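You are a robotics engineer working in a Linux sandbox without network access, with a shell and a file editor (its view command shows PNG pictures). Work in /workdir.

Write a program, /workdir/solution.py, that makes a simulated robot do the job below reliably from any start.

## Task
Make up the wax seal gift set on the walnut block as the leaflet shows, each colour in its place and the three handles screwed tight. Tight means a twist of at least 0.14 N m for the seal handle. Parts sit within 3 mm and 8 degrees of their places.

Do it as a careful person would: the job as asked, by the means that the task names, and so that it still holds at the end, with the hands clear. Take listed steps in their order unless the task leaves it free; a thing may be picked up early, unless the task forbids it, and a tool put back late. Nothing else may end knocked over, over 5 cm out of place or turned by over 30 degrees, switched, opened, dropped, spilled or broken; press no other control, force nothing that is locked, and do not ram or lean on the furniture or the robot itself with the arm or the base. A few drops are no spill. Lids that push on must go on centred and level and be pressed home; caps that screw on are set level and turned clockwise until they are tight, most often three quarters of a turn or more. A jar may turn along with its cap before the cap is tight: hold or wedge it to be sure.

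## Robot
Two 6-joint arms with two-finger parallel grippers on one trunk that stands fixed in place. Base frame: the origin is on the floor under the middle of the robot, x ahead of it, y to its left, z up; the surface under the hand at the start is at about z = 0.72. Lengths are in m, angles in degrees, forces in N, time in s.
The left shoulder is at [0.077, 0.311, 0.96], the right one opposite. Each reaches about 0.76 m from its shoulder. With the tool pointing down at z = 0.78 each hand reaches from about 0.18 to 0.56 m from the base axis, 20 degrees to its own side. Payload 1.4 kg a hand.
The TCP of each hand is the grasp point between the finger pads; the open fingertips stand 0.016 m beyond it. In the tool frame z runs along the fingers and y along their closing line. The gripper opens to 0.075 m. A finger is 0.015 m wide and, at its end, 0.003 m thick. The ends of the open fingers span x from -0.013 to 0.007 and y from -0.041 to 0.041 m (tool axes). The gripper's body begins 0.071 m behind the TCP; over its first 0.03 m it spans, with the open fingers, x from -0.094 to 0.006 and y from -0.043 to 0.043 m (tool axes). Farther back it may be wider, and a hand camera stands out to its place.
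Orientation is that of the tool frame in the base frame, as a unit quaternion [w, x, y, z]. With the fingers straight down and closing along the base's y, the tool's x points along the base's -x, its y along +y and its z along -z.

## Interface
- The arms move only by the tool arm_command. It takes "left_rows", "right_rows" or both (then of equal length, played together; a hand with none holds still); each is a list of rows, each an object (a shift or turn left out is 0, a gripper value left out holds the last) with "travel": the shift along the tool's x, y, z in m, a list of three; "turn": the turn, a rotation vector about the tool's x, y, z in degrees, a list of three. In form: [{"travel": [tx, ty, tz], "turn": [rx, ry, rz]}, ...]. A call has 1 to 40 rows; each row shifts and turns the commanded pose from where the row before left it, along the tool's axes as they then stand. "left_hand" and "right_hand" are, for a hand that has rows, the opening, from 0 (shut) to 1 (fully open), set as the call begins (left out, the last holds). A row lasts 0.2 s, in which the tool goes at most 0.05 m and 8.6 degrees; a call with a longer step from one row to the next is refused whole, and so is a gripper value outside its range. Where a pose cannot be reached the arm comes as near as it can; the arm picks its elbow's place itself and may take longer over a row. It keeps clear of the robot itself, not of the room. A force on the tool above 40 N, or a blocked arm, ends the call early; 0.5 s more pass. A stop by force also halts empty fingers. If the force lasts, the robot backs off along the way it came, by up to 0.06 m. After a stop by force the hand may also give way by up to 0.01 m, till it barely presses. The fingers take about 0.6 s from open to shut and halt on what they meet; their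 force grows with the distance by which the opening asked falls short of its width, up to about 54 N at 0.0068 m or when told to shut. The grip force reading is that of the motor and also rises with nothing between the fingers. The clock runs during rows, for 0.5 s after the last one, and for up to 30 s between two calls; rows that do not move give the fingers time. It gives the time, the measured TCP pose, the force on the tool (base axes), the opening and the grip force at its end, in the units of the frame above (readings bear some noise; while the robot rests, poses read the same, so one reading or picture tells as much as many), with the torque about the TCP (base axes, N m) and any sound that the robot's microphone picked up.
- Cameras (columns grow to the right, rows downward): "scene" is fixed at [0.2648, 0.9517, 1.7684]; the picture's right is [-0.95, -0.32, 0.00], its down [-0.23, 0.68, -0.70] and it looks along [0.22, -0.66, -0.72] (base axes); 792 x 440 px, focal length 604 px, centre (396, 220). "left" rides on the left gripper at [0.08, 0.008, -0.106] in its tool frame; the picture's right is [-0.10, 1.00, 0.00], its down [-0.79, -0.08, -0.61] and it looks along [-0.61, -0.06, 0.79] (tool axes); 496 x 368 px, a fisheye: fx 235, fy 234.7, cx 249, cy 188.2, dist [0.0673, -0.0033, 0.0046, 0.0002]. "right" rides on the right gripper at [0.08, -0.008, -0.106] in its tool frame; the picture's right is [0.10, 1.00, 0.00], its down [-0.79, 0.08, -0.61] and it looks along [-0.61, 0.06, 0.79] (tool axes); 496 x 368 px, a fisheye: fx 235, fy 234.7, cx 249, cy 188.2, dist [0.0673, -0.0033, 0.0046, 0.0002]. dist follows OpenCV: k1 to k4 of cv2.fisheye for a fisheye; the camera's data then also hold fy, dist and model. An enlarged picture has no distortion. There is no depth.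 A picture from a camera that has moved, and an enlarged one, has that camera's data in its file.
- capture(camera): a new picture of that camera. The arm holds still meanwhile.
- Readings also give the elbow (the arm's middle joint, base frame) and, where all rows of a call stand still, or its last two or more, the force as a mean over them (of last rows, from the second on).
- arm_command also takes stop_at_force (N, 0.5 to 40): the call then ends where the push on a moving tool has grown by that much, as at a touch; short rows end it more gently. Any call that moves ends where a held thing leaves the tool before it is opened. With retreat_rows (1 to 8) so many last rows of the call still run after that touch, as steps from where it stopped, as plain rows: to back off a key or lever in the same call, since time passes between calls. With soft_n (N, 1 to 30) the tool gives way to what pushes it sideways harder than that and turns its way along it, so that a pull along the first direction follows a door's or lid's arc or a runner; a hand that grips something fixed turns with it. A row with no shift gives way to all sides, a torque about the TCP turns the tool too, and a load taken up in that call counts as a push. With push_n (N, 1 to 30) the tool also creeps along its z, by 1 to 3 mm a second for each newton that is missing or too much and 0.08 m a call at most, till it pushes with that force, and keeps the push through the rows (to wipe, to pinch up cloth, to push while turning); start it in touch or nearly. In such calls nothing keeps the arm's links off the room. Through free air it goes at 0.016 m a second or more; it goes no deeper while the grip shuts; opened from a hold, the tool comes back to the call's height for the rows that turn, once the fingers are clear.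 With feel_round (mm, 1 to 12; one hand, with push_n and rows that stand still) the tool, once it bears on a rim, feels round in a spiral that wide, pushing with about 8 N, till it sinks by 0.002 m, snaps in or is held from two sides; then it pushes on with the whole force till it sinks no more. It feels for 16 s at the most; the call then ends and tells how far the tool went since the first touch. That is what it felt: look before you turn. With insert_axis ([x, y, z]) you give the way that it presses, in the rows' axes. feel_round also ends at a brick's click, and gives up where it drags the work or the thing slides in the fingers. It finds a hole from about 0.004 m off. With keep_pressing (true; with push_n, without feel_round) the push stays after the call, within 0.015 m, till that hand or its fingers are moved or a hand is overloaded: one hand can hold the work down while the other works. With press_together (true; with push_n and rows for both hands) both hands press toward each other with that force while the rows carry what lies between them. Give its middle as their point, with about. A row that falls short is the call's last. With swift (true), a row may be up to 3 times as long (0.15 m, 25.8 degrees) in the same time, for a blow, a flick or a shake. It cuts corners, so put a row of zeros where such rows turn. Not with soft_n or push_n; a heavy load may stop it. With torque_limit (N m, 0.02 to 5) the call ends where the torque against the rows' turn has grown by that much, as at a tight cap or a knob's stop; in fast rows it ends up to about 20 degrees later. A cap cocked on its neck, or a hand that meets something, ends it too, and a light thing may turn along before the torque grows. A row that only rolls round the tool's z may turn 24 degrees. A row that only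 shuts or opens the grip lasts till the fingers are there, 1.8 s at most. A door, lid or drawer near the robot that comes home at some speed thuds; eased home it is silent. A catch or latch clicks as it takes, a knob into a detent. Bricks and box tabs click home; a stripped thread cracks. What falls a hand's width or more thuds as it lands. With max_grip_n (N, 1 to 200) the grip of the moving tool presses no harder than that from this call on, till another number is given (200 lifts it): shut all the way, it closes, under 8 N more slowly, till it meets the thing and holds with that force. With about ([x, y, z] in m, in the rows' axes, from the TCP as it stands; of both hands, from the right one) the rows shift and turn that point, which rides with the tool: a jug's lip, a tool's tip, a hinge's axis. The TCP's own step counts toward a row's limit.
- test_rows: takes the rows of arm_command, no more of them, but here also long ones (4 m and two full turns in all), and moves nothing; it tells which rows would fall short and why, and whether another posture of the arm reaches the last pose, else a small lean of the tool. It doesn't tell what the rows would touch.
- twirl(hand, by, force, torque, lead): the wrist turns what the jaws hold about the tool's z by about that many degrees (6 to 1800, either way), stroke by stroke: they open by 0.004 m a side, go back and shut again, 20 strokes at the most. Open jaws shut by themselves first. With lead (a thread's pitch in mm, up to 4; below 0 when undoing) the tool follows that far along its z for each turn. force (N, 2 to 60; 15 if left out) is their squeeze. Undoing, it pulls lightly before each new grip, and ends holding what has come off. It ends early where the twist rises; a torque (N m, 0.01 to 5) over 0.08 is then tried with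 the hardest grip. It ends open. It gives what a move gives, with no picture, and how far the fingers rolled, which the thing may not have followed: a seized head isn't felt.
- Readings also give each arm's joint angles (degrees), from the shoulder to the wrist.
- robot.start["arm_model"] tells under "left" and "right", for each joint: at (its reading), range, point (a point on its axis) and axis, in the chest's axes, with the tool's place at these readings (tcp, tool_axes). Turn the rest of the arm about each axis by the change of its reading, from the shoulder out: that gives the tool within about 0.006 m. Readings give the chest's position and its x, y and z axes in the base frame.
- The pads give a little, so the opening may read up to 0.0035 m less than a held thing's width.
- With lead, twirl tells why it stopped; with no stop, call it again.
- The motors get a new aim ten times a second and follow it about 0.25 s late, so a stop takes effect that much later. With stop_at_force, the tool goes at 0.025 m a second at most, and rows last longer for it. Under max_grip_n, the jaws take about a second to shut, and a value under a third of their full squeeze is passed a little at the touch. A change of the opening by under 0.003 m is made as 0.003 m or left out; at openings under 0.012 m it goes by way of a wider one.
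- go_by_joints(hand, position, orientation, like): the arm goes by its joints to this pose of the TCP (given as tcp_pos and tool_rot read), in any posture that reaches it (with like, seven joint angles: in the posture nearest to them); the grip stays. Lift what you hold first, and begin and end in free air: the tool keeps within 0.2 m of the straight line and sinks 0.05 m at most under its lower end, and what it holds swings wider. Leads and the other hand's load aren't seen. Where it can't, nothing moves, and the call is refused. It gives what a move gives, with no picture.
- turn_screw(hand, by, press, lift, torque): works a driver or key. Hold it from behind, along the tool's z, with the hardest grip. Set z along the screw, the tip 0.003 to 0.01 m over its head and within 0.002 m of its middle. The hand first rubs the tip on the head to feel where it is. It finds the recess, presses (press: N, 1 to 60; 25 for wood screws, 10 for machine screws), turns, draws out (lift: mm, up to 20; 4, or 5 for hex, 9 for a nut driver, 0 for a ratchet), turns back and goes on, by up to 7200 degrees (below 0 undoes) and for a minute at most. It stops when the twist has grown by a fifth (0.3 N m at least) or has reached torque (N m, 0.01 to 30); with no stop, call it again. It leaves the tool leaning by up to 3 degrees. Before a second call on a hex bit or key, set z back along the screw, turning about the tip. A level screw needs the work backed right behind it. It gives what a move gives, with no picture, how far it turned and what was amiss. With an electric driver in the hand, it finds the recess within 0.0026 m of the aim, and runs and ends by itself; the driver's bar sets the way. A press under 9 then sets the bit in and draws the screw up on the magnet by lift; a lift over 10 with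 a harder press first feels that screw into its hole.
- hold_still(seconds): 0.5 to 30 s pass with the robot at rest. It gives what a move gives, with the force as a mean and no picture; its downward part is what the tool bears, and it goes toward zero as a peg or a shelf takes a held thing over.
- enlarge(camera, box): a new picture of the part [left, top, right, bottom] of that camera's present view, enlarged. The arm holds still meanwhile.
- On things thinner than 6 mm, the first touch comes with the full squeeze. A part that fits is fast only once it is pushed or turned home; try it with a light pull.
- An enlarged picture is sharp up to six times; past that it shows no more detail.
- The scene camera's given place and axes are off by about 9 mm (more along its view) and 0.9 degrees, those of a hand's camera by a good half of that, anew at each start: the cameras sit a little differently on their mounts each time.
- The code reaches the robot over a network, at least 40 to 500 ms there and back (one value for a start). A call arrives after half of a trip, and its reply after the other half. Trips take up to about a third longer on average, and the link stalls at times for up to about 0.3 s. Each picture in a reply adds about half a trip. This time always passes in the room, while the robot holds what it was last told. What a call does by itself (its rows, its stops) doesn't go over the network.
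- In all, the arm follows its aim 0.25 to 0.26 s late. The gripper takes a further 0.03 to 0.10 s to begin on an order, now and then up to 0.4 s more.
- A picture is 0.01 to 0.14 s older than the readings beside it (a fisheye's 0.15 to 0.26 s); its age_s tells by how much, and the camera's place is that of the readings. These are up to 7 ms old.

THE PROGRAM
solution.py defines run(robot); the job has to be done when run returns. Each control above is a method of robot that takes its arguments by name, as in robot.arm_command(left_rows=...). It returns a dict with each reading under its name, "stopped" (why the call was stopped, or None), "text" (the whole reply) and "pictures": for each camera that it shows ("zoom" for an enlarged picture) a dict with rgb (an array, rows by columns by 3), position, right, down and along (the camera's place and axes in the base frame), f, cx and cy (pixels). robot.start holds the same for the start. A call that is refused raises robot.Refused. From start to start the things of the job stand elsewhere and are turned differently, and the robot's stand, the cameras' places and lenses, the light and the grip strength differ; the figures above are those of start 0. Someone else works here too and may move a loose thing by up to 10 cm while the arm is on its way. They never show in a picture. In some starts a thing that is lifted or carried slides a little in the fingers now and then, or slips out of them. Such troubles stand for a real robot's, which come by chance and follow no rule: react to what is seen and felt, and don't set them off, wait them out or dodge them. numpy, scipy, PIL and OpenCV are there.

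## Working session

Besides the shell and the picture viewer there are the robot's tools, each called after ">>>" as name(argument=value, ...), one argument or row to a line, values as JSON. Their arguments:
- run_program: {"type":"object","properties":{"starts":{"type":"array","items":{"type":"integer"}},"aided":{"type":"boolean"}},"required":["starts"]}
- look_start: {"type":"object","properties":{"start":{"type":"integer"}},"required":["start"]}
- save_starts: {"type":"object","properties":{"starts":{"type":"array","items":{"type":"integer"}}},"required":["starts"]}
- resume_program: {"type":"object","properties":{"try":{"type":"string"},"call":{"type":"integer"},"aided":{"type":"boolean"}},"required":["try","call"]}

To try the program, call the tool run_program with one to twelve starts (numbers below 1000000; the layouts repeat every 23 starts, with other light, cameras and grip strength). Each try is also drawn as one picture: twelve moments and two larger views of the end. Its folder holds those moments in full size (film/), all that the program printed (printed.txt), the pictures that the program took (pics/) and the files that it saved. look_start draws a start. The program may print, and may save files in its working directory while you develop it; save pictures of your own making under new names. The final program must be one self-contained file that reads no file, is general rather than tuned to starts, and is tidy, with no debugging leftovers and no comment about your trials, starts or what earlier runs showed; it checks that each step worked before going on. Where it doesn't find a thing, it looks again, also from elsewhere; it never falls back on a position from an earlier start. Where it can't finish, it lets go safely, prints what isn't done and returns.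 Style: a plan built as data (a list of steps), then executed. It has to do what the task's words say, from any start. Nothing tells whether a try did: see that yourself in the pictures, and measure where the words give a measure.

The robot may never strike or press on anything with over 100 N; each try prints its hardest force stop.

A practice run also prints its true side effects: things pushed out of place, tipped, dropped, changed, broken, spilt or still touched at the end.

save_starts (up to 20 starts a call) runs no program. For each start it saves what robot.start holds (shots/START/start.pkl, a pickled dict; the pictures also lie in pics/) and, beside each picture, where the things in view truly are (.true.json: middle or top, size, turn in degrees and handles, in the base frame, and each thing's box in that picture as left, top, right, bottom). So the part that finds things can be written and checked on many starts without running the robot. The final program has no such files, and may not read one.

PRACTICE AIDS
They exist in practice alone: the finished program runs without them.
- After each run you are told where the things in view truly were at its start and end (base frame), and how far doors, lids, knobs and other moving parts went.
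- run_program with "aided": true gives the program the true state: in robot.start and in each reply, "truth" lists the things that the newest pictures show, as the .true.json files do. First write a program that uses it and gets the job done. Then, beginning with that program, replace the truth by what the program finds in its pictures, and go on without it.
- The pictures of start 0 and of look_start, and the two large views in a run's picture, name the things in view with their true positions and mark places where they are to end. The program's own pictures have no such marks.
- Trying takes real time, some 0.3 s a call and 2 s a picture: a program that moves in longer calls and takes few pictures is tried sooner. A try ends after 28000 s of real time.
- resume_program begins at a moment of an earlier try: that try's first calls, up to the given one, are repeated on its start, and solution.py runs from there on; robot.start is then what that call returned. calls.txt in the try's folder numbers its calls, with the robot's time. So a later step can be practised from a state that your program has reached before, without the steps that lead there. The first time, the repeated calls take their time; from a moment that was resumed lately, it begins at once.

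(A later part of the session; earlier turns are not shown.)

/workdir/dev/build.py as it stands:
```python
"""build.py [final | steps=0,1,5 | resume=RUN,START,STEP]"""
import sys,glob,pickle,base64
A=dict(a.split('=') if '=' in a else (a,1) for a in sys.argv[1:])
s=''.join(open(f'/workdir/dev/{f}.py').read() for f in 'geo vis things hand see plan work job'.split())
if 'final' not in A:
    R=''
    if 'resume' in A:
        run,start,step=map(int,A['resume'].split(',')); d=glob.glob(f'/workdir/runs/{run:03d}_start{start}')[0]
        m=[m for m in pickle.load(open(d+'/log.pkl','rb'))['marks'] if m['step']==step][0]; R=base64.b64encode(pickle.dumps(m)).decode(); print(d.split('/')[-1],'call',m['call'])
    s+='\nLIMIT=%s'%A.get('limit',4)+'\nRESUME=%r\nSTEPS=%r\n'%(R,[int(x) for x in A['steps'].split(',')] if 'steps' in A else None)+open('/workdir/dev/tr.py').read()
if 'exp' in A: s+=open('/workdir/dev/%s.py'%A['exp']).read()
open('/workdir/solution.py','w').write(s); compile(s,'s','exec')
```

```bash
cd /workdir/dev; f() { awk "/STEP $2 /,/STEP $3 /" /workdir/runs/041_start$1/trace.txt | grep -v "loc q\|anchor\|settle\|board q" | cut -c1-190 | head -$4; echo ------; }; f 130 14 15 75 | grep -v "take\|see"
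```

```text
489  833 STEP 14 the pink handle tight on the hexagonal die cpu 73
504  866   shut w25.3 g34.7 F [3.1, 1.2, 0.9]
506  868   lag [-0.1  0.2 -4.2]
507  868    fit pink handle q0.68 at [  56.2 -283.    38. ] t93.8 moved [2.9 4.7 0.1] [0.4 0.6 0.1] TRUE[ 1  1 -1] t94
507  868  put False [-156.3 -413.6  -19.7] r[ 70.9 -59.5  80.1]
510  878    fit pink handle q0.67 at [-157.4 -412.    21.2] t83.2 moved [-0.2 -0.7  0.2] [-0.  -0.1 -0.1] TRUE[0 3 1] t83
510  878    fit pink handle q0.68 at [-157.5 -412.    21.2] t83.1 moved [-0.7  2.1 -0.1] [-0.  -0.  -0.1] TRUE[0 3 1] t83
514  883   pressed [-0.2 -1.1  0.9] [ 0.   0.  -0.1] F [-1.1, 0.2, 5.1] M [0.06, 0.03, -0.02] w25.3
529  908   shut w25.3 g36.1 F [-0.7, -0.6, 0.0]
532  911   lag [ 0.8 -0.1 -1.6]
533  911    fit pink handle q0.90 at [-156.7 -413.2   24.3] t87.1 moved [-0.1 -3.4  0.5] [ 0.2  0.1 -0.3] TRUE[0 2 0] t84
533  911  put True [  36.  -100.    14.2] r[  -0.   -0. -102.]
537  924    fit pink handle q0.75 at [  33.  -107.5   47.5] t1.3 moved [-0.7  0.3 -1.2] [-0.2 -1.   0.6] TRUE[ 2  3 -2] t1
537  924    fit pink handle q0.70 at [  33.2 -106.1   46.9] t0.8 moved [-0.2  0.  -0.8] [-0.1 -0.  -0. ] TRUE[ 2  2 -1] t1
537  924    fit pink handle q0.75 at [  33.  -107.5   47.5] t1.3 chosen TRUE[ 2  3 -2] t1
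539  926   lag [-0.5 -0.8  0.6]
540  926    fit pink handle q0.72 at [ 35.1 -98.4  22. ] t2.1 moved [ 2.2 -0.5 -1.5] [-0.1  0.4 -0.6] TRUE[ 2  2 -1] t2
540  926    fit pink handle q0.70 at [ 35.  -98.9  22.2] t1.3 moved [ 1.5 -0.2 -2.3] [-0.   0.4 -0.4] TRUE[ 2  2 -1] t2
542  930   pressed [-0.1  1.9  6.1] [ 1.  -0.   0.3] F [-4.3, -2.2, 3.5] M [-0.09, 0.07, 0.02] w25.3
543  930    fit pink handle q0.73 at [ 36.8 -98.7  18.9] t0.6 moved [-1.8  0.2  4.1] [ 0.   0.3 -0.1] TRUE[2 1 0] t1
543  930    fit pink handle q0.73 at [ 36.8 -98.5  19. ] t0.4 moved [-0.8  0.2 -3.1] [-0.  -0.2 -0.1] TRUE[2 2 0] t1
543  930   corner 4.8
545  933   lag [ 0.  -0.5  1.9]
546  933    fit pink handle q0.76 at [ 34.3 -99.6  22.8] t2.1 moved [-1.9  0.  -1.3] [ 0.   0.7 -0. ] TRUE[ 2  1 -1] t1
546  933    fit pink handle q0.75 at [ 34.3 -99.1  22.8] t0.3 moved [-0.1  0.1  2. ] [0.1 0.  0. ] TRUE[ 2  2 -1] t1
552  943   pressed [3.8 4.6 6.4] [ 1.6 -1.3  0.8] F [2.4, 0.6, 2.9] M [0.0, -0.02, -0.01] w25.5
553  943    fit pink handle q0.71 at [ 42.8 -98.9  19. ] t2.4 moved [-4.2  0.7 -0.9] [-0.2 -0.6  0.2] TRUE[ 2  1 -1] t0
553  943    fit pink handle q0.70 at [ 42.8 -98.4  18.8] t1.2 moved [-3.   0.7  3.8] [-0.2 -0.9  0.1] TRUE[ 2  2 -1] t0
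553  943   corner 4.8
555  946   lag [-0.3  0.   0.9]
556  946    fit pink handle q0.75 at [ 33.6 -98.9  22.7] t1.7 moved [-1.3  0.1  1.7] [0.1 0.2 0.1] TRUE[ 1  2 -1] t1
556  946    fit pink handle q0.75 at [ 33.5 -98.6  22.6] t0.8 moved [-0.3  0.1  3.9] [ 0.1 -0.1  0. ] TRUE[ 1  2 -1] t1
563  960   pressed [5.7 4.5 6.4] [ 1.8 -1.8  0.8] F [2.9, -0.5, 1.8] M [0.05, -0.01, 0.02] w25.6
564  960    fit pink handle q0.74 at [ 45.7 -98.6  18.6] t2.0 moved [-3.5  0.4 -2.2] [-0.2 -0.8  0. ] TRUE[1 2 0] t1
564  960    fit pink handle q0.73 at [ 45.7 -98.4  18.6] t1.7 moved [-3.   0.4 -2.1] [-0.2 -0.9  0. ] TRUE[1 2 0] t1
564  960   corner 4.6
566  963   lag [1.1 0.5 0.5]
567  963    fit pink handle q0.69 at [ 34.2 -99.5  22.6] t1.1 moved [-1.1 -0.1  2.9] [0.1 0.2 0. ] TRUE[2 2 0] t0
567  963    fit pink handle q0.69 at [ 34.3 -99.2  22.5] t0.3 moved [-0.2 -0.2  3.8] [ 0.1 -0.1 -0. ] TRUE[2 2 0] t0
571  971   pressed [3.3 4.  6.2] [ 1.6 -1.4  0.8] F [2.3, 1.1, 1.3] M [0.04, 0.06, -0.02] w25.6
572  971    fit pink handle q0.70 at [ 42.  -99.1  18.6] t1.3 moved [-1.8  0.2 -0.6] [-0.1 -0.3  0.2] TRUE[2 1 0] t1
572  971    fit pink handle q0.71 at [ 42.1 -98.8  18.5] t1.5 moved [-1.2  0.2 -2.9] [-0.2 -0.4  0.1] TRUE[2 1 0] t1
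572  971   corner 4.5
574  974   lag [-0.2 -1.  -0.5]
575  974    fit pink handle q0.65 at [ 34.9 -99.3  21.3] t1.5 moved [-1.4  0.2 -1.6] [0.1 0.1 0.1] TRUE[ 2  1 -1] t1
575  974    fit pink handle q0.66 at [ 34.9 -98.8  21.2] t0.6 moved [-0.4  0.2 -0.1] [ 0.1 -0.1  0. ] TRUE[ 2  2 -1] t1
579  982   pressed [3.2 3.4 5.9] [ 1.4 -1.2  0.7] F [0.8, -0.1, 2.8] M [-0.03, 0.15, 0.06] w25.6
580  982    fit pink handle q0.67 at [ 41.5 -95.9  18.4] t1.2 moved [-2.3  0.2  0.2] [-0.1 -0.3  0. ] TRUE[1 1 0] t1
580  982    fit pink handle q0.67 at [ 41.5 -95.7  18.4] t1.0 moved [-1.7  0.2 -0.6] [-0.1 -0.5 -0. ] TRUE[1 2 0] t1
580  982   corner 4.3
582  984   lag [-0.2  0.7  0.3]
583  984    fit pink handle q0.60 at [ 34.1 -97.8  22.2] t1.1 moved [-1.  -0.   0.7] [0.1 0.2 0.1] TRUE[ 2  1 -1] t0
583  984    fit pink handle q0.59 at [ 34.1 -97.1  22.1] t0.2 moved [ 0.3 -0.1  1.3] [ 0.1  0.1 -0. ] TRUE[ 2  1 -1] t0
585  994   pressed [2.2 3.2 5.8] [ 1.4 -0.9  0.8] F [2.9, 1.2, 2.2] M [0.03, 0.04, -0.03] w25.6
586  994    fit pink handle q0.66 at [ 40.9 -99.2  18.4] t1.3 moved [-2.7  0.2 -3.5] [-0.2 -0.3  0.2] TRUE[2 2 0] t0
586  994    fit pink handle q0.67 at [ 40.9 -98.1  18.2] t1.0 moved [-1.   0.2 -3.8] [-0.1 -0.3  0. ] TRUE[2 2 0] t0
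586  994   corner 4.2
586  994 SETBACK the pink handle does not go in
586  994 RECOVER 
589  997  put False [-156.3 -413.6  -19.7] r[ 73.  -55.   75.5]
593 1018    fit pink handle q0.90 at [-153.8 -413.5   22.4] t85.3 moved [ 1.7  2.  -0.2] [-0.  -0.1 -0.3] TRUE[4 5 3] t84
593 1018    fit pink handle q0.87 at [-153.7 -413.5   21.3] t83.4 moved [-0.3  2.  -0.3] [-0.   0.  -0.1] TRUE[4 5 2] t84
598 1024   pressed [0.7 1.8 0.8] [ 0.8 -0.  -0.2] F [1.7, -1.7, 5.8] M [0.0, 0.07, -0.01] w25.6
604 1031 STEP 14 the pink handle tight on the hexagonal die cpu 99
------
```

```bash
cd /workdir/dev; mkdir -p old/v041; cp geo.py vis.py things.py hand.py see.py plan.py work.py job.py tr.py old/v041/; python3 build.py final; cp ../solution.py old/final041.py; wc ../solution.py; grep -n "open(\|pickle\|truth" ../solution.py
```

```text
 1915 12581 97334 ../solution.py
799:    def open(self, opening):
1667:        hand.open(hand.load.width + 2 * NARROW_GAP + MM)
1767:                    hand.open(max(hand.width + 8 * MM, 15 * MM))
1853:            hand.open(STROKE_OPENING)
```

>>> run_program(
  starts=[22,139,140,147,151,152,158,160,177,190],
)

```text
start 22: the program ran to its end; ended at 2296 s after 1215 calls; force stops 22, the hardest at 40 N; side effects: none; picture: runs/042_start22/film.png
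truly, at the start (base frame, m): square seal die middle [0.644, -0.204, 0.739], turned 54.0 degrees; hexagonal seal die middle [0.65, -0.374, 0.737], turned 77.0 degrees; triangular seal die middle [0.372, -0.284, 0.734], turned 46.0 degrees; sealing wax stick middle [0.457, 0.232, 0.736], turned -33.0 degrees; sealing wax stick middle [0.538, 0.226, 0.736], turned -23.0 degrees; sealing wax stick middle [0.452, 0.354, 0.727], turned 88.0 degrees; sealing wax stick middle [0.381, 0.069, 0.734], turned -132.0 degrees; tea light middle [0.609, 0.295, 0.737], turned 23.0 degrees; seal handle middle [0.489, -0.251, 0.741], turned 176.0 degrees; seal handle middle [0.386, -0.173, 0.736], turned -177.0 degrees; seal handle middle [0.309, -0.096, 0.732], turned -158.0 degrees; walnut gift block middle [0.515, -0.025, 0.738], turned -90.0 degrees; seal set kit board middle [0.515, -0.025, 0.732], turned -90.0 degrees
truly, at the end (base frame, m): square seal die middle [0.552, -0.064, 0.753], turned 87.0 degrees; hexagonal seal die middle [0.552, -0.124, 0.753], turned 145.0 degrees; triangular seal die middle [0.481, -0.068, 0.753], turned 148.0 degrees; sealing wax stick middle [0.516, 0.08, 0.748], turned -90.0 degrees; sealing wax stick middle [0.517, 0.051, 0.748], turned -90.0 degrees; sealing wax stick middle [0.516, 0.021, 0.748], turned 90.0 degrees; sealing wax stick middle [0.517, -0.009, 0.748], turned 90.0 degrees; tea light middle [0.48, -0.122, 0.749], turned -13.0 degrees; seal handle middle [0.552, -0.064, 0.795], turned -115.0 degrees; seal handle middle [0.552, -0.124, 0.795], turned -124.0 degrees; seal handle middle [0.484, -0.064, 0.795], turned 115.0 degrees; round stamp middle [0.46, -0.72, 0.736], turned -90.0 degrees; folded blue t-shirt middle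 [0.29, -0.797, 0.751], turned -89.0 degrees; folded blue t-shirt middle [0.294, -0.804, 0.73], turned -91.0 degrees
 row 12 (right hand): the force on the tool passed its limit at 40 N (the readings are from after the stop); the commanded pose is now the measured one
Setback on the way to the pink handle tight on the hexagonal die: the right arm was stopped: stopped in row 12 (right hand): the force on the tool passed its limit at 40 N (the readings are from after the stop); the commanded pose is now the measured one
Setback on the way to the pink handle tight on the hexagonal die: the right arm was stopped: stopped in row 12 (right hand): the force on the tool passed its limit at 40 N (the readings are from after the stop); the commanded pose is now the measured one
Setback on the way to the pink handle tight on the hexagonal die: the right arm was stopped: stopped in row 12 (right hand): the force on the tool passed its limit at 40 N (the readings are from after the stop); the commanded pose is now the measured one
Setback on the way to the pink handle tight on the hexagonal die: the right arm was stopped: stopped in row 12 (right hand): the force on the tool passed its limit at 40 N (the readings are from after the stop); the commanded pose is now the measured one
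Setback on the way to the pink handle tight on the hexagonal die: the right arm was stopped: stopped in row 11 (right hand): the force on the tool passed its limit at 40 N (the readings are from after the stop); the commanded pose is now the measured one
Setback on the way to the pink handle tight on the hexagonal die: the right arm was stopped: stopped in row 11 (right hand): the force on the tool passed its limit at 40 N (the readings are from after the stop); the commanded pose is now the measured one
Setback on the way to the pink handle tight on the hexagonal die: the right arm was stopped: stopped in row 12 (right hand): the force on the tool passed its limit at 40 N (the readings are from after the stop); the commanded pose is now the measured one
Setback on the way to the pink handle tight on the hexagonal die: the right arm was stopped: stopped in row 13 (right hand): the force on the tool passed its limit at 40 N (the readings are from after the stop); the commanded pose is now the measured one
Setback on the way to the pink handle tight on the hexagonal die: the right arm was stopped: stopped in row 12 (right hand): the force on the tool passed its limit at 40 N (the readings are from after the stop); the commanded pose is now the measured one
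Not done: the pink handle tight on the hexagonal die

start 139: the program ran to its end; ended at 1552 s after 815 calls; force stops 0; side effects: none; picture: runs/042_start139/film.png
truly, at the start (base frame, m): square seal die middle [0.631, -0.363, 0.732], turned 136.0 degrees; hexagonal seal die middle [0.61, -0.279, 0.741], turned 50.0 degrees; triangular seal die middle [0.489, -0.151, 0.741], turned 179.0 degrees; sealing wax stick middle [0.498, 0.31, 0.736], turned -87.0 degrees; sealing wax stick middle [0.562, 0.378, 0.736], turned -173.0 degrees; sealing wax stick middle [0.442, 0.223, 0.736], turned -170.0 degrees; sealing wax stick middle [0.378, 0.399, 0.727], turned -4.0 degrees; tea light middle [0.546, 0.237, 0.737], turned 45.0 degrees; seal handle middle [0.389, -0.137, 0.738], turned 148.0 degrees; seal handle middle [0.377, -0.281, 0.734], turned -155.0 degrees; seal handle middle [0.499, -0.348, 0.738], turned -130.0 degrees; folded blue t-shirt middle [0.29, -0.747, 0.751], turned -89.0 degrees; round stamp middle [0.46, -0.67, 0.736], turned -90.0 degrees; folded blue t-shirt middle [0.294, -0.754, 0.73], turned -91.0 degrees; embossing roller carrier plate middle [0.66, 0.815, 0.865], slid to 0.0 (shut 0.0, open 0.25)
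truly, at the end (base frame, m): square seal die middle [0.552, -0.014, 0.753], turned 177.0 degrees; hexagonal seal die middle [0.552, -0.074, 0.753], turned 25.0 degrees; triangular seal die middle [0.489, -0.014, 0.753], turned -92.0 degrees; sealing wax stick middle [0.517, 0.132, 0.748], turned -90.0 degrees; sealing wax stick middle [0.516, 0.101, 0.748], turned -90.0 degrees; sealing wax stick middle [0.517, 0.071, 0.748], turned -90.0 degrees; sealing wax stick middle [0.517, 0.041, 0.748], turned -90.0 degrees; tea light middle [0.481, -0.072, 0.749], turned 3.0 degrees; seal handle middle [0.552, -0.014, 0.795], turned -148.0 degrees; seal handle middle [0.552, -0.074, 0.795], turned -119.0 degrees; seal handle middle [0.484, -0.014, 0.795], turned -105.0 degrees; round stamp middle [0.46, -0.67, 0.736], turned -90.0 degrees; folded blue t-shirt middle [0.29, -0.747, 0.751], turned -89.0 degrees; folded blue t-shirt middle [0.294, -0.754, 0.73], turned -91.0 degrees
truly, parts that move: embossing roller carrier plate slides from 0 (shut) to 250 (open) mm: 0 at the start, 0 to 0 on the way, 0 at the end

start 140: the program ran to its end; ended at 1713 s after 955 calls; force stops 0; side effects: none; picture: runs/042_start140/film.png
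truly, at the start (base frame, m): square seal die middle [0.562, -0.317, 0.732], turned 47.0 degrees; hexagonal seal die middle [0.378, 0.039, 0.732], turned 120.0 degrees; triangular seal die middle [0.404, -0.108, 0.741], turned -34.0 degrees; sealing wax stick middle [0.571, 0.436, 0.736], turned -179.0 degrees; sealing wax stick middle [0.522, 0.311, 0.736], turned -4.0 degrees; sealing wax stick middle [0.633, 0.368, 0.736], turned 178.0 degrees; sealing wax stick middle [0.595, 0.267, 0.736], turned 59.0 degrees; tea light middle [0.453, 0.321, 0.737], turned 14.0 degrees; seal handle middle [0.662, -0.19, 0.735], turned 126.0 degrees; seal handle middle [0.648, -0.296, 0.738], turned -75.0 degrees; seal handle middle [0.441, -0.217, 0.741], turned -113.0 degrees; walnut gift block middle [0.515, 0.075, 0.738], turned -90.0 degrees; seal set kit board middle [0.515, 0.075, 0.732], turned -90.0 degrees
truly, at the end (base frame, m): square seal die middle [0.552, 0.035, 0.753], turned 87.0 degrees; hexagonal seal die middle [0.552, -0.025, 0.753], turned 85.0 degrees; triangular seal die middle [0.489, 0.035, 0.753], turned -92.0 degrees; sealing wax stick middle [0.517, 0.18, 0.748], turned 90.0 degrees; sealing wax stick middle [0.516, 0.15, 0.748], turned -90.0 degrees; sealing wax stick middle [0.517, 0.12, 0.748], turned 89.0 degrees; sealing wax stick middle [0.517, 0.09, 0.748], turned 90.0 degrees; tea light middle [0.481, -0.023, 0.749], turned -132.0 degrees; seal handle middle [0.552, 0.035, 0.795], turned 143.0 degrees; seal handle middle [0.552, -0.025, 0.795], turned -99.0 degrees; seal handle middle [0.484, 0.035, 0.795], turned -71.0 degrees; round stamp middle [0.46, -0.62, 0.736], turned -90.0 degrees; folded blue t-shirt middle [0.29, -0.697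, 0.751], turned -89.0 degrees; folded blue t-shirt middle [0.294, -0.704, 0.73], turned -91.0 degrees
Setback on the way to the red stick in slot 1: not in place: red stick

start 147: the program ran to its end; ended at 2065 s after 1057 calls; force stops 0; side effects: none; picture: runs/042_start147/film.png
truly, at the start (base frame, m): square seal die middle [0.613, -0.263, 0.741], turned 133.0 degrees; hexagonal seal die middle [0.428, -0.148, 0.741], turned -24.0 degrees; triangular seal die middle [0.371, 0.122, 0.732], turned 66.0 degrees; sealing wax stick middle [0.53, 0.33, 0.736], turned -92.0 degrees; sealing wax stick middle [0.382, 0.199, 0.734], turned 32.0 degrees; sealing wax stick middle [0.375, 0.401, 0.726], turned 40.0 degrees; sealing wax stick middle [0.467, 0.392, 0.736], turned 145.0 degrees; tea light middle [0.56, 0.375, 0.737], turned -84.0 degrees; seal handle middle [0.503, -0.245, 0.743], turned -175.0 degrees; seal handle middle [0.488, -0.156, 0.741], turned -23.0 degrees; seal handle middle [0.737, -0.053, 0.732], turned 7.0 degrees; walnut gift block middle [0.515, 0.025, 0.738], turned -90.0 degrees; folded blue t-shirt middle [0.29, -0.747, 0.751], turned -89.0 degrees; seal set kit board middle [0.515, 0.025, 0.732], turned -90.0 degrees; round stamp middle [0.46, -0.67, 0.736], turned -90.0 degrees; folded blue t-shirt middle [0.294, -0.754, 0.73], turned -91.0 degrees
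truly, at the end (base frame, m): square seal die middle [0.553, -0.015, 0.753], turned 87.0 degrees; hexagonal seal die middle [0.553, -0.075, 0.753], turned -94.0 degrees; triangular seal die middle [0.481, -0.018, 0.753], turned 150.0 degrees; sealing wax stick middle [0.518, 0.13, 0.748], turned -90.0 degrees; sealing wax stick middle [0.516, 0.1, 0.748], turned 90.0 degrees; sealing wax stick middle [0.516, 0.07, 0.748], turned -90.0 degrees; sealing wax stick middle [0.518, 0.04, 0.748], turned 90.0 degrees; tea light middle [0.481, -0.074, 0.749], turned -136.0 degrees; seal handle middle [0.553, -0.015, 0.795], turned 81.0 degrees; seal handle middle [0.553, -0.075, 0.795], turned -11.0 degrees; seal handle middle [0.759, -0.053, 0.732], turned 147.0 degrees; folded blue t-shirt middle [0.29, -0.747, 0.751], turned -89.0 degrees; round stamp middle [0.46, -0.67, 0.736], turned -90.0 degrees; folded blue t-shirt middle [0.294, -0.754, 0.73], turned -91.0 degrees
 the yellow handle
Setback on the way to the handles within easy reach: there is no way to grip the yellow handle
Setback on the way to the handles within easy reach: there is no way to grip the yellow handle
Setback on the way to the handles within easy reach: there is no way to grip the yellow handle
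Setback on the way to the handles within easy reach: there is no way to grip the yellow handle
Setback on the way to the handles within easy reach: there is no way to grip the yellow handle
Setback on the way to the teal handle tight on the square die: the teal handle does not show on its die
Setback on the way to the pink handle tight on the hexagonal die: the pink handle has slipped
Setback on the way to the yellow handle tight on the triangular die: there is no way to grip the yellow handle
Setback on the way to the yellow handle tight on the triangular die: there is no way to grip the yellow handle
Setback on the way to the yellow handle tight on the triangular die: there is no way to grip the yellow handle
Setback on the way to the yellow handle tight on the triangular die: there is no way to grip the yellow handle
Setback on the way to the yellow handle tight on the triangular die: there is no way to grip the yellow handle
Setback on the way to the yellow handle tight on the triangular die: there is no way to grip the yellow handle
Setback on the way to the yellow handle tight on the triangular die: there is no way to grip the yellow handle
Setback on the way to the yellow handle tight on the triangular die: there is no way to grip the yellow handle
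Setback on the way to the handles within easy reach: there is no way to grip the yellow handle
Setback on the way to the handles within easy reach: there is no way to grip the yellow handle
Setback on the way to the handles within easy reach: there is no way to grip the yellow handle
Setback on the way to the handles within easy reach: there is no way to grip the yellow handle
Setback on the way to the yellow handle tight on the triangular die: there is no way to grip the yellow handle
Setback on the way to the yellow handle tight on the triangular die: there is no way to grip the yellow handle
Setback on the way to the yellow handle tight on the triangular die: there is no way to grip the yellow handle
Setback on the way to the yellow handle tight on the triangular die: there is no way to grip the yellow handle
Not done: the handles within easy reach
Not done: the yellow handle tight on the triangular die

start 151: the program ran to its end; ended at 1824 s after 970 calls; force stops 0; side effects: none; picture: runs/042_start151/film.png
truly, at the start (base frame, m): square seal die middle [0.396, -0.363, 0.737], turned -138.0 degrees; hexagonal seal die middle [0.501, -0.297, 0.741], turned -133.0 degrees; triangular seal die middle [0.499, -0.241, 0.741], turned -157.0 degrees; sealing wax stick middle [0.385, 0.301, 0.735], turned -77.0 degrees; sealing wax stick middle [0.398, 0.261, 0.736], turned -94.0 degrees; sealing wax stick middle [0.557, 0.219, 0.736], turned 28.0 degrees; sealing wax stick middle [0.449, 0.414, 0.726], turned -103.0 degrees; tea light middle [0.612, 0.336, 0.737], turned 18.0 degrees; seal handle middle [0.698, -0.218, 0.732], turned -68.0 degrees; seal handle middle [0.479, -0.367, 0.732], turned -104.0 degrees; seal handle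 middle [0.439, -0.139, 0.741], turned 137.0 degrees; walnut gift block middle [0.515, 0.025, 0.738], turned -90.0 degrees; seal set kit board middle [0.515, 0.025, 0.732], turned -90.0 degrees
truly, at the end (base frame, m): square seal die middle [0.552, -0.014, 0.753], turned -3.0 degrees; hexagonal seal die middle [0.552, -0.074, 0.753], turned -34.0 degrees; triangular seal die middle [0.489, -0.014, 0.753], turned -92.0 degrees; sealing wax stick middle [0.516, 0.131, 0.748], turned -90.0 degrees; sealing wax stick middle [0.516, 0.101, 0.748], turned -90.0 degrees; sealing wax stick middle [0.517, 0.071, 0.748], turned 90.0 degrees; sealing wax stick middle [0.517, 0.041, 0.748], turned -90.0 degrees; tea light middle [0.48, -0.072, 0.749], turned -29.0 degrees; seal handle middle [0.552, -0.014, 0.795], turned -63.0 degrees; seal handle middle [0.552, -0.074, 0.795], turned -99.0 degrees; seal handle middle [0.484, -0.014, 0.795], turned -154.0 degrees; round stamp middle [0.46, -0.67, 0.736], turned -90.0 degrees; folded blue t-shirt middle [0.29, -0.747, 0.751], turned -89.0 degrees; folded blue t-shirt middle [0.294, -0.754, 0.73], turned -91.0 degrees

start 152: the program ran to its end; ended at 1801 s after 1054 calls; force stops 0; side effects: none; picture: runs/042_start152/film.png
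truly, at the start (base frame, m): square seal die middle [0.437, -0.214, 0.739], turned 137.0 degrees; hexagonal seal die middle [0.665, -0.154, 0.741], turned 123.0 degrees; triangular seal die middle [0.561, -0.265, 0.732], turned -177.0 degrees; sealing wax stick middle [0.426, 0.439, 0.734], turned -84.0 degrees; sealing wax stick middle [0.629, 0.486, 0.736], turned -50.0 degrees; sealing wax stick middle [0.51, 0.509, 0.727], turned 93.0 degrees; sealing wax stick middle [0.459, 0.302, 0.736], turned -173.0 degrees; tea light middle [0.591, 0.29, 0.737], turned 105.0 degrees; seal handle middle [0.46, -0.043, 0.741], turned -87.0 degrees; seal handle middle [0.438, 0.033, 0.736], turned 113.0 degrees; seal handle middle [0.662, -0.08, 0.741], turned -36.0 degrees; folded blue t-shirt middle [0.34, -0.647, 0.751], turned -89.0 degrees; folded blue t-shirt middle [0.344, -0.654, 0.73], turned -91.0 degrees; round stamp middle [0.51, -0.57, 0.736], turned -90.0 degrees; walnut gift block middle [0.565, 0.125, 0.738], turned -90.0 degrees; seal set kit board middle [0.565, 0.125, 0.732], turned -90.0 degrees
truly, at the end (base frame, m): square seal die middle [0.603, 0.084, 0.753], turned 178.0 degrees; hexagonal seal die middle [0.603, 0.024, 0.753], turned 145.0 degrees; triangular seal die middle [0.54, 0.084, 0.753], turned -92.0 degrees; sealing wax stick middle [0.567, 0.228, 0.748], turned -90.0 degrees; sealing wax stick middle [0.568, 0.199, 0.748], turned -90.0 degrees; sealing wax stick middle [0.568, 0.169, 0.748], turned 90.0 degrees; sealing wax stick middle [0.567, 0.139, 0.748], turned -90.0 degrees; tea light middle [0.531, 0.026, 0.749], turned 86.0 degrees; seal handle middle [0.603, 0.084, 0.795], turned -169.0 degrees; seal handle middle [0.603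, 0.024, 0.795], turned 138.0 degrees; seal handle middle [0.535, 0.084, 0.795], turned -38.0 degrees; folded blue t-shirt middle [0.34, -0.647, 0.751], turned -89.0 degrees; folded blue t-shirt middle [0.344, -0.654, 0.73], turned -91.0 degrees; round stamp middle [0.51, -0.57, 0.736], turned -90.0 degrees
Setback on the way to the red stick in slot 1: the red stick has slipped
Setback on the way to the square die in the square pocket: the square die has slipped
Setback on the way to the hexagonal die in the hexagonal pocket: the hexagonal die has slipped

start 158: the program ran to its end; ended at 1746 s after 900 calls; force stops 0; side effects: none; picture: runs/042_start158/film.png
truly, at the start (base frame, m): square seal die middle [0.379, -0.369, 0.732], turned 26.0 degrees; hexagonal seal die middle [0.386, -0.127, 0.738], turned 125.0 degrees; triangular seal die middle [0.525, -0.136, 0.741], turned 180.0 degrees; sealing wax stick middle [0.599, 0.271, 0.736], turned -126.0 degrees; sealing wax stick middle [0.401, 0.157, 0.736], turned -9.0 degrees; sealing wax stick middle [0.399, 0.327, 0.736], turned 70.0 degrees; sealing wax stick middle [0.485, 0.269, 0.736], turned 87.0 degrees; tea light middle [0.398, 0.414, 0.728], turned -69.0 degrees; seal handle middle [0.645, -0.144, 0.738], turned -24.0 degrees; seal handle middle [0.365, -0.282, 0.732], turned 172.0 degrees; seal handle middle [0.602, -0.224, 0.741], turned 24.0 degrees; walnut gift block middle [0.515, 0.025, 0.738], turned -90.0 degrees; seal set kit board middle [0.515, 0.025, 0.732], turned -90.0 degrees
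truly, at the end (base frame, m): square seal die middle [0.553, -0.014, 0.753], turned -3.0 degrees; hexagonal seal die middle [0.553, -0.074, 0.753], turned -95.0 degrees; triangular seal die middle [0.49, -0.014, 0.753], turned -92.0 degrees; sealing wax stick middle [0.516, 0.131, 0.748], turned -90.0 degrees; sealing wax stick middle [0.517, 0.101, 0.748], turned 90.0 degrees; sealing wax stick middle [0.517, 0.072, 0.748], turned 90.0 degrees; sealing wax stick middle [0.517, 0.042, 0.748], turned 90.0 degrees; tea light middle [0.481, -0.072, 0.749], turned -105.0 degrees; seal handle middle [0.553, -0.014, 0.795], turned -116.0 degrees; seal handle middle [0.553, -0.074, 0.795], turned 110.0 degrees; seal handle middle [0.485, -0.014, 0.795], turned -159.0 degrees; round stamp middle [0.46, -0.67, 0.736], turned -90.0 degrees; folded blue t-shirt middle [0.29, -0.747, 0.751], turned -89.0 degrees; folded blue t-shirt middle [0.294, -0.754, 0.73], turned -91.0 degrees
Setback on the way to the triangular die in the triangular pocket: the triangular die has slipped

start 160: the program ran to its end; ended at 2100 s after 1018 calls; force stops 2, the hardest at 40 N; side effects: none; picture: runs/042_start160/film.png
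truly, at the start (base frame, m): square seal die middle [0.644, -0.204, 0.739], turned 54.0 degrees; hexagonal seal die middle [0.65, -0.374, 0.737], turned 77.0 degrees; triangular seal die middle [0.372, -0.284, 0.734], turned 46.0 degrees; sealing wax stick middle [0.457, 0.232, 0.736], turned -33.0 degrees; sealing wax stick middle [0.538, 0.226, 0.736], turned -23.0 degrees; sealing wax stick middle [0.452, 0.354, 0.727], turned 88.0 degrees; sealing wax stick middle [0.381, 0.069, 0.734], turned -132.0 degrees; tea light middle [0.609, 0.295, 0.737], turned 23.0 degrees; seal handle middle [0.489, -0.251, 0.741], turned 176.0 degrees; seal handle middle [0.386, -0.173, 0.736], turned -177.0 degrees; seal handle middle [0.309, -0.096, 0.732], turned -158.0 degrees; walnut gift block middle [0.515, -0.025, 0.738], turned -90.0 degrees; seal set kit board middle [0.515, -0.025, 0.732], turned -90.0 degrees
truly, at the end (base frame, m): square seal die middle [0.552, -0.064, 0.753], turned 87.0 degrees; hexagonal seal die middle [0.552, -0.124, 0.753], turned 145.0 degrees; triangular seal die middle [0.482, -0.068, 0.753], turned 148.0 degrees; sealing wax stick middle [0.517, 0.081, 0.748], turned -90.0 degrees; sealing wax stick middle [0.517, 0.051, 0.748], turned -90.0 degrees; sealing wax stick middle [0.515, 0.021, 0.748], turned 90.0 degrees; sealing wax stick middle [0.517, -0.008, 0.748], turned 90.0 degrees; tea light middle [0.48, -0.121, 0.749], turned 9.0 degrees; seal handle middle [0.552, -0.064, 0.795], turned -94.0 degrees; seal handle middle [0.552, -0.124, 0.795], turned -151.0 degrees; seal handle middle [0.484, -0.064, 0.795], turned -64.0 degrees; round stamp middle [0.46, -0.72, 0.736], turned -90.0 degrees; folded blue t-shirt middle [0.29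, -0.797, 0.751], turned -89.0 degrees; folded blue t-shirt middle [0.294, -0.804, 0.73], turned -91.0 degrees
Setback on the way to the square die in the square pocket: the fingers have missed the square die
Setback on the way to the square die in the square pocket: the square die does not go in
Setback on the way to the pink handle tight on the hexagonal die: the right arm was stopped: stopped in row 11 (right hand): the force on the tool passed its limit at 40 N (the readings are from after the stop); the commanded pose is now the measured one
Setback on the way to the yellow handle tight on the triangular die: the yellow handle has slipped

start 177: the program ran to its end; ended at 1874 s after 1048 calls; force stops 0; side effects: none; picture: runs/042_start177/film.png
truly, at the start (base frame, m): square seal die middle [0.669, 0.001, 0.741], turned 178.0 degrees; hexagonal seal die middle [0.483, -0.119, 0.741], turned 158.0 degrees; triangular seal die middle [0.454, 0.09, 0.741], turned 171.0 degrees; sealing wax stick middle [0.562, 0.358, 0.736], turned 88.0 degrees; sealing wax stick middle [0.679, 0.336, 0.736], turned 12.0 degrees; sealing wax stick middle [0.634, 0.428, 0.736], turned -94.0 degrees; sealing wax stick middle [0.423, 0.22, 0.726], turned 13.0 degrees; tea light middle [0.542, 0.255, 0.737], turned 90.0 degrees; seal handle middle [0.418, -0.24, 0.732], turned -174.0 degrees; seal handle middle [0.508, -0.248, 0.741], turned 170.0 degrees; seal handle middle [0.473, -0.297, 0.739], turned -17.0 degrees; walnut gift block middle [0.565, 0.075, 0.738], turned -90.0 degrees; seal set kit board middle [0.565, 0.075, 0.732], turned -90.0 degrees
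truly, at the end (base frame, m): square seal die middle [0.603, 0.034, 0.753], turned 177.0 degrees; hexagonal seal die middle [0.603, -0.026, 0.753], turned -154.0 degrees; triangular seal die middle [0.54, 0.034, 0.753], turned -92.0 degrees; sealing wax stick middle [0.566, 0.179, 0.748], turned 90.0 degrees; sealing wax stick middle [0.567, 0.149, 0.748], turned -90.0 degrees; sealing wax stick middle [0.568, 0.12, 0.748], turned -90.0 degrees; sealing wax stick middle [0.568, 0.09, 0.748], turned 90.0 degrees; tea light middle [0.531, -0.025, 0.749], turned 1.0 degrees; seal handle middle [0.603, 0.034, 0.795], turned 144.0 degrees; seal handle middle [0.603, -0.026, 0.795], turned -123.0 degrees; seal handle middle [0.535, 0.034, 0.795], turned -166.0 degrees; folded blue t-shirt middle [0.34, -0.697, 0.751], turned -89.0 degrees; folded blue t-shirt middle [0.344, -0.704, 0.73], turned -91.0 degrees; round stamp middle [0.51, -0.62, 0.736], turned -90.0 degrees

start 190: the program ran to its end; ended at 1765 s after 984 calls; force stops 0; side effects: none; picture: runs/042_start190/film.png
truly, at the start (base frame, m): square seal die middle [0.513, -0.353, 0.739], turned -141.0 degrees; hexagonal seal die middle [0.596, -0.356, 0.738], turned -116.0 degrees; triangular seal die middle [0.656, -0.207, 0.727], turned -77.0 degrees; sealing wax stick middle [0.625, 0.2, 0.736], turned 172.0 degrees; sealing wax stick middle [0.506, 0.247, 0.736], turned 10.0 degrees; sealing wax stick middle [0.379, 0.382, 0.727], turned 161.0 degrees; sealing wax stick middle [0.563, 0.359, 0.736], turned -124.0 degrees; tea light middle [0.58, 0.215, 0.737], turned 88.0 degrees; seal handle middle [0.394, -0.238, 0.739], turned -115.0 degrees; seal handle middle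 [0.507, -0.274, 0.741], turned 15.0 degrees; seal handle middle [0.537, -0.174, 0.745], turned -159.0 degrees; walnut gift block middle [0.515, 0.025, 0.738], turned -90.0 degrees; seal set kit board middle [0.515, 0.025, 0.732], turned -90.0 degrees
truly, at the end (base frame, m): square seal die middle [0.552, -0.014, 0.753], turned -3.0 degrees; hexagonal seal die middle [0.552, -0.074, 0.753], turned 25.0 degrees; triangular seal die middle [0.489, -0.014, 0.753], turned -92.0 degrees; sealing wax stick middle [0.516, 0.131, 0.748], turned 90.0 degrees; sealing wax stick middle [0.517, 0.101, 0.748], turned 90.0 degrees; sealing wax stick middle [0.517, 0.072, 0.748], turned 90.0 degrees; sealing wax stick middle [0.517, 0.042, 0.748], turned -90.0 degrees; tea light middle [0.481, -0.072, 0.749], turned 58.0 degrees; seal handle middle [0.552, -0.014, 0.795], turned -167.0 degrees; seal handle middle [0.552, -0.074, 0.795], turned -154.0 degrees; seal handle middle [0.484, -0.014, 0.795], turned -117.0 degrees; round stamp middle [0.46, -0.67, 0.736], turned -90.0 degrees; folded blue t-shirt middle [0.29, -0.747, 0.751], turned -89.0 degrees; folded blue t-shirt middle [0.294, -0.754, 0.73], turned -91.0 degrees
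```

```bash
cd /workdir/runs/042_start22; cut -c1-200 printed.txt | head -30; ls; grep -n -i "stop" calls.txt | grep -v stop_at_force | head -30 | cut -c1-250; sed -n 1,5p calls.txt | cut -c1-300
```

```text
Setback on the way to the pink handle tight on the hexagonal die: the pink handle does not show on its die
Setback on the way to the pink handle tight on the hexagonal die: the right arm was stopped: stopped in row 10 (right hand): the force on the tool passed its limit at 40 N (the readings are from after
Setback on the way to the pink handle tight on the hexagonal die: the right arm was stopped: stopped in row 12 (right hand): the force on the tool passed its limit at 40 N (the readings are from after
Setback on the way to the pink handle tight on the hexagonal die: the right arm was stopped: stopped in row 12 (right hand): the force on the tool passed its limit at 40 N (the readings are from after
Setback on the way to the pink handle tight on the hexagonal die: the right arm was stopped: stopped in row 12 (right hand): the force on the tool passed its limit at 40 N (the readings are from after
Setback on the way to the pink handle tight on the hexagonal die: the right arm was stopped: stopped in row 12 (right hand): the force on the tool passed its limit at 40 N (the readings are from after
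Setback on the way to the pink handle tight on the hexagonal die: the right arm was stopped: stopped in row 12 (right hand): the force on the tool passed its limit at 40 N (the readings are from after
Setback on the way to the pink handle tight on the hexagonal die: the right arm was stopped: stopped in row 11 (right hand): the force on the tool passed its limit at 40 N (the readings are from after
Setback on the way to the pink handle tight on the hexagonal die: the right arm was stopped: stopped in row 11 (right hand): the force on the tool passed its limit at 40 N (the readings are from after
Setback on the way to the pink handle tight on the hexagonal die: the right arm was stopped: stopped in row 12 (right hand): the force on the tool passed its limit at 40 N (the readings are from after
Setback on the way to the pink handle tight on the hexagonal die: the right arm was stopped: stopped in row 13 (right hand): the force on the tool passed its limit at 40 N (the readings are from after
Setback on the way to the pink handle tight on the hexagonal die: the right arm was stopped: stopped in row 12 (right hand): the force on the tool passed its limit at 40 N (the readings are from after
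Not done: the pink handle tight on the hexagonal die
calls.txt
film
film.png
pics
printed.txt
solution.py
1 1.3 s arm_command
2 2.2 s arm_command
3 5.7 s arm_command
4 6.7 s arm_command
5 6.9 s enlarge
```

View /workdir/runs/042_start22/film.png

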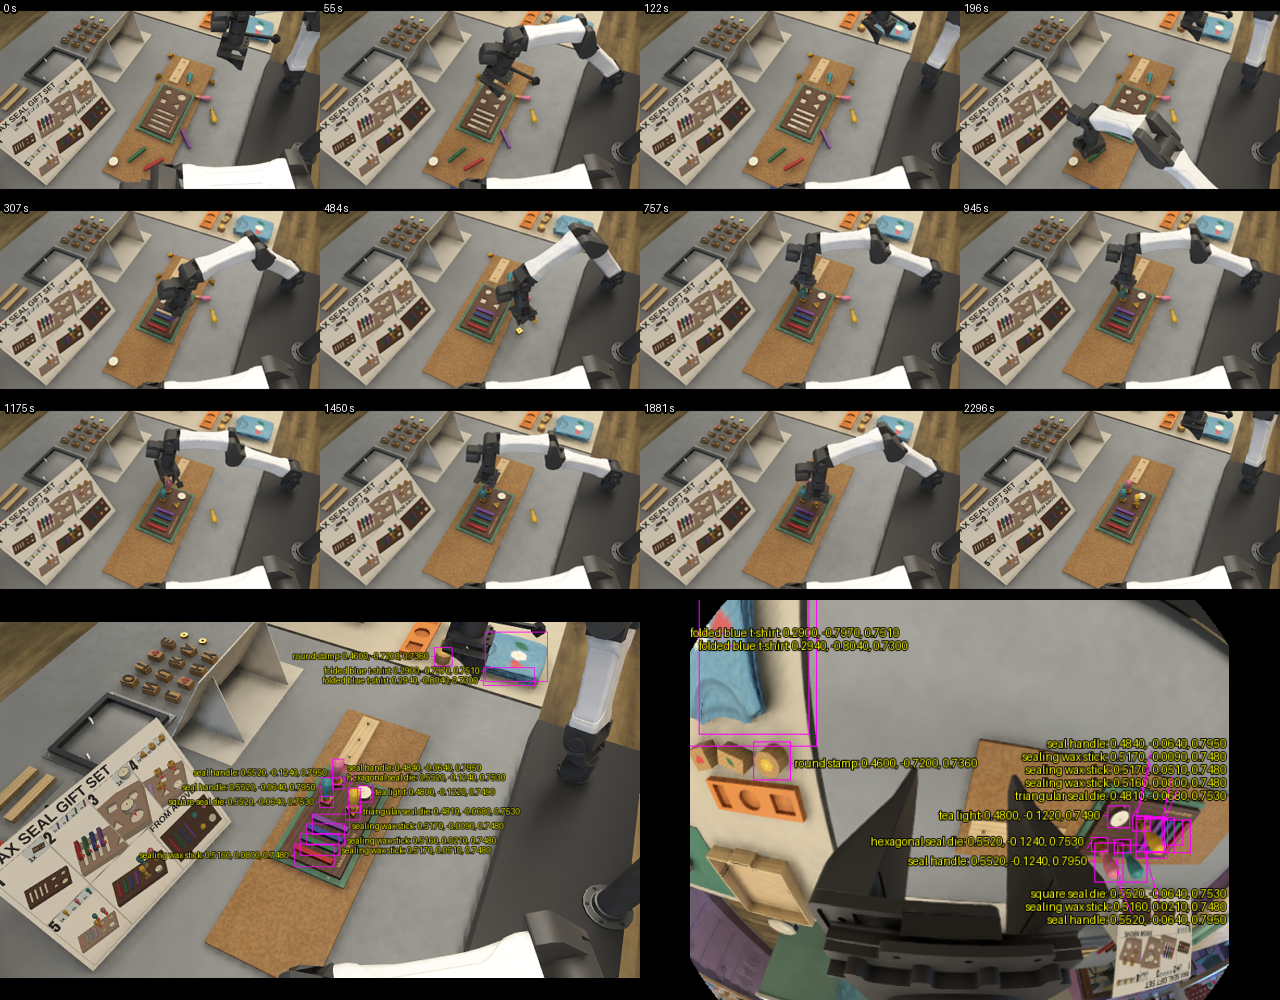

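```bash
cd /workdir/runs/042_start22; awk '$2>1150 && $2<1420' calls.txt | awk '{printf "%s:%s:%s ", $1, $2, substr($4,1,3)}'; echo; ls pics | wc -l; ls pics | grep zoom.png | sed -n '1p;$p'; grep -c enlarge calls.txt; cat pics/$(ls pics | grep zoom.json | head -1)
```

```text
593:1153.2:arm 594:1154.2:arm 595:1155.2:arm 596:1156.8:arm 597:1157.0:enl 598:1163.9:arm 599:1164.9:arm 600:1166.4:arm 601:1172.6:arm 602:1173.6:arm 603:1175.2:arm 604:1175.4:enl 605:1182.3:arm 606:1183.2:arm 607:1185.0:arm 608:1187.3:arm 609:1188.3:arm 610:1190.5:arm 611:1191.5:arm 612:1193.7:arm 613:1194.7:arm 614:1196.8:arm 615:1197.8:arm 616:1199.9:arm 617:1200.9:arm 618:1201.9:arm 619:1203.4:arm 620:1203.7:enl 621:1210.5:arm 622:1211.5:arm 623:1213.1:arm 624:1215.5:arm 625:1216.5:arm 626:1218.6:arm 627:1219.6:arm 628:1221.8:arm 629:1222.8:arm 630:1225.0:arm 631:1225.9:arm 632:1227.9:arm 633:1228.9:arm 634:1230.5:arm 635:1230.8:enl 636:1237.6:arm 637:1238.8:arm 638:1240.4:arm 639:1242.8:arm 640:1243.8:arm 641:1246.0:arm 642:1247.0:arm 643:1249.2:arm 644:1250.1:arm 645:1252.3:arm 646:1253.3:arm 647:1254.3:arm 648:1256.3:arm 649:1257.3:arm 650:1258.8:arm 651:1259.1:enl 652:1266.1:arm 653:1267.1:arm 654:1268.1:arm 655:1269.6:arm 656:1272.1:arm 657:1273.1:arm 658:1274.1:arm 659:1276.4:arm 660:1277.4:arm 661:1278.4:arm 662:1280.5:arm 663:1281.5:arm 664:1283.7:arm 665:1284.7:arm 666:1286.7:arm 667:1287.7:arm 668:1289.2:arm 669:1289.5:enl 670:1296.3:arm 671:1297.2:arm 672:1298.8:arm 673:1301.2:arm 674:1302.2:arm 675:1304.4:arm 676:1305.4:arm 677:1307.7:arm 678:1308.7:arm 679:1309.6:arm 680:1311.8:arm 681:1312.8:arm 682:1314.8:arm 683:1315.8:arm 684:1317.4:arm 685:1317.6:enl 686:1324.4:arm 687:1325.4:arm 688:1326.4:arm 689:1328.0:arm 690:1330.4:arm 691:1331.3:arm 692:1332.3:arm 693:1334.5:arm 694:1335.5:arm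 695:1337.7:arm 696:1338.7:arm 697:1340.9:arm 698:1341.9:arm 699:1343.9:arm 700:1344.8:arm 701:1346.4:arm 702:1346.6:enl 703:1348.6:arm 704:1351.6:arm 705:1357.9:arm 706:1358.9:arm 707:1359.9:arm 708:1360.1:enl 709:1366.0:arm 710:1367.0:arm 711:1368.0:arm 712:1368.3:enl 713:1370.7:arm 714:1371.6:arm 715:1372.6:arm 716:1372.9:enl 717:1377.1:arm 718:1378.1:arm 719:1378.3:enl 720:1382.7:arm 721:1383.7:arm 722:1384.0:enl 723:1386.0:arm 724:1388.4:arm 725:1389.3:arm 726:1390.9:arm 727:1391.2:enl 728:1394.2:arm 729:1395.2:arm 730:1396.8:arm 731:1399.2:arm 732:1400.1:arm 733:1401.7:arm 734:1402.0:enl 735:1405.1:arm 736:1406.6:arm 737:1412.2:arm 738:1413.2:arm 739:1414.2:arm 740:1414.4:enl 
468
006_zoom.png
999_zoom.png
231
{"position": [0.2193, 0.4561, 1.0668], "right": [0.094, 0.9956, 0.0036], "down": [0.7869, -0.0765, 0.6123], "along": [0.6098, -0.0548, -0.7906], "f": 496.3, "cx": 247.8, "cy": 137.6, "age_s": 0.242}
```

```bash
cd /workdir/dev; for d in /workdir/runs/0{39,40,41}_start*; do awk -v d=${d##*/} '/STEP 1[345]/{s=$4} / stroke /{printf "%s s%s %s %s %s; ", d, s, $4, $5, $6} END{print ""}' $d/trace.txt; done | cut -c1-200
```

```text
039_start101 s13 left 108 lean40; 039_start101 s14 right 114 lean40; 039_start101 s15 left 150 lean30; 

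039_start105 s13 right 126 lean40; 039_start105 s14 right 150 lean40; 039_start105 s15 right 156 lean10; 
039_start106 s13 left 108 lean40; 039_start106 s14 left 84 lean40; 039_start106 s15 left 150 lean25; 
039_start108 s13 left 90 lean40; 039_start108 s14 right 96 lean45; 039_start108 s15 left 138 lean30; 
039_start111 s13 left 90 lean40; 039_start111 s14 right 84 lean40; 039_start111 s15 left 144 lean40; 
039_start112 s13 right 114 lean40; 039_start112 s14 right 138 lean35; 039_start112 s15 right 150 lean15; 
039_start113 s13 right 156 lean15; 039_start113 s14 right 156 lean10; 
039_start93 s13 right 126 lean40; 039_start93 s14 right 138 lean30; 039_start93 s15 right 156 lean15; 
039_start94 s13 left 120 lean40; 039_start94 s14 right 132 lean40; 039_start94 s15 left 150 lean15; 
040_start103 s13 left 108 lean40; 040_start103 s14 left 84 lean40; 040_start103 s15 left 150 lean25; 
040_start104 s13 left 120 lean40; 040_start104 s14 right 126 lean40; 040_start104 s15 left 156 lean15; 
040_start108 s13 left 90 lean40; 040_start108 s14 right 96 lean45; 040_start108 s15 left 144 lean40; 
040_start113 s13 right 156 lean15; 040_start113 s14 right 156 lean10; 040_start113 s15 right 150 lean10; 
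040_start81 s13 left 120 lean40; 040_start81 s14 right 126 lean40; 040_start81 s15 left 156 lean15; 
040_start85 s13 left 90 lean40; 040_start85 s14 right 96 lean45; 040_start85 s15 left 144 lean40; 
040_start86 s13 left 126 lean40; 040_start86 s14 right 126 lean40; 040_start86 s15 left 156 lean10; 
040_start90 s13 right 156 lean15; 040_start90 s14 right 156 lean10; 040_start90 s15 right 150 lean10; 
040_start98 s13 right 126 lean40; 040_start98 s14 right 144 lean30; 040_start98 s15 right 150 lean10; 
040_start99 s13 right 138 lean40; 040_start99 s14 right 150 lean30; 040_start99 s15 right 156 lean10; 
041_start115 s13 left 120 lean40; 041_start115 s14 right 138 lean40; 041_start115 s15 left 156 lean25; 
041_start118 s13 left 138 lean40; 041_start118 s14 right 108 lean40; 041_start118 s15 left 150 lean10; 
041_start119 s13 right 144 lean25; 041_start119 s14 right 150 lean15; 041_start119 s15 right 156 lean10; 
041_start120 s13 right 150 lean25; 041_start120 s14 right 156 lean10; 041_start120 s15 right 156 lean10; 
041_start123 s13 right 126 lean35; 041_start123 s14 right 150 lean35; 041_start123 s15 right 156 lean10; 
041_start125 s13 left 150 lean30; 041_start125 s14 left 102 lean35; 041_start125 s15 left 156 lean10; 
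041_start130 s13 left 150 lean30; 041_start130 s14 right 114 lean40; 041_start130 s15 left 156 lean10; 
041_start131 s13 left 96 lean40; 041_start131 s14 right 72 lean40; 041_start131 s15 left 150 lean40; 041_start131 s15 left 138 lean30; 
041_start133 s13 left 126 lean40; 041_start133 s14 right 126 lean40; 041_start133 s15 left 156 lean10; 
041_start134 s13 left 84 lean40; 041_start134 s14 right 84 lean40; 041_start134 s15 left 138 lean35; 
```

```bash
cd /workdir/dev; python3 build.py limit=6 steps=0,1,7,8,9,10,12,13,14
```

```text
(no output)
```

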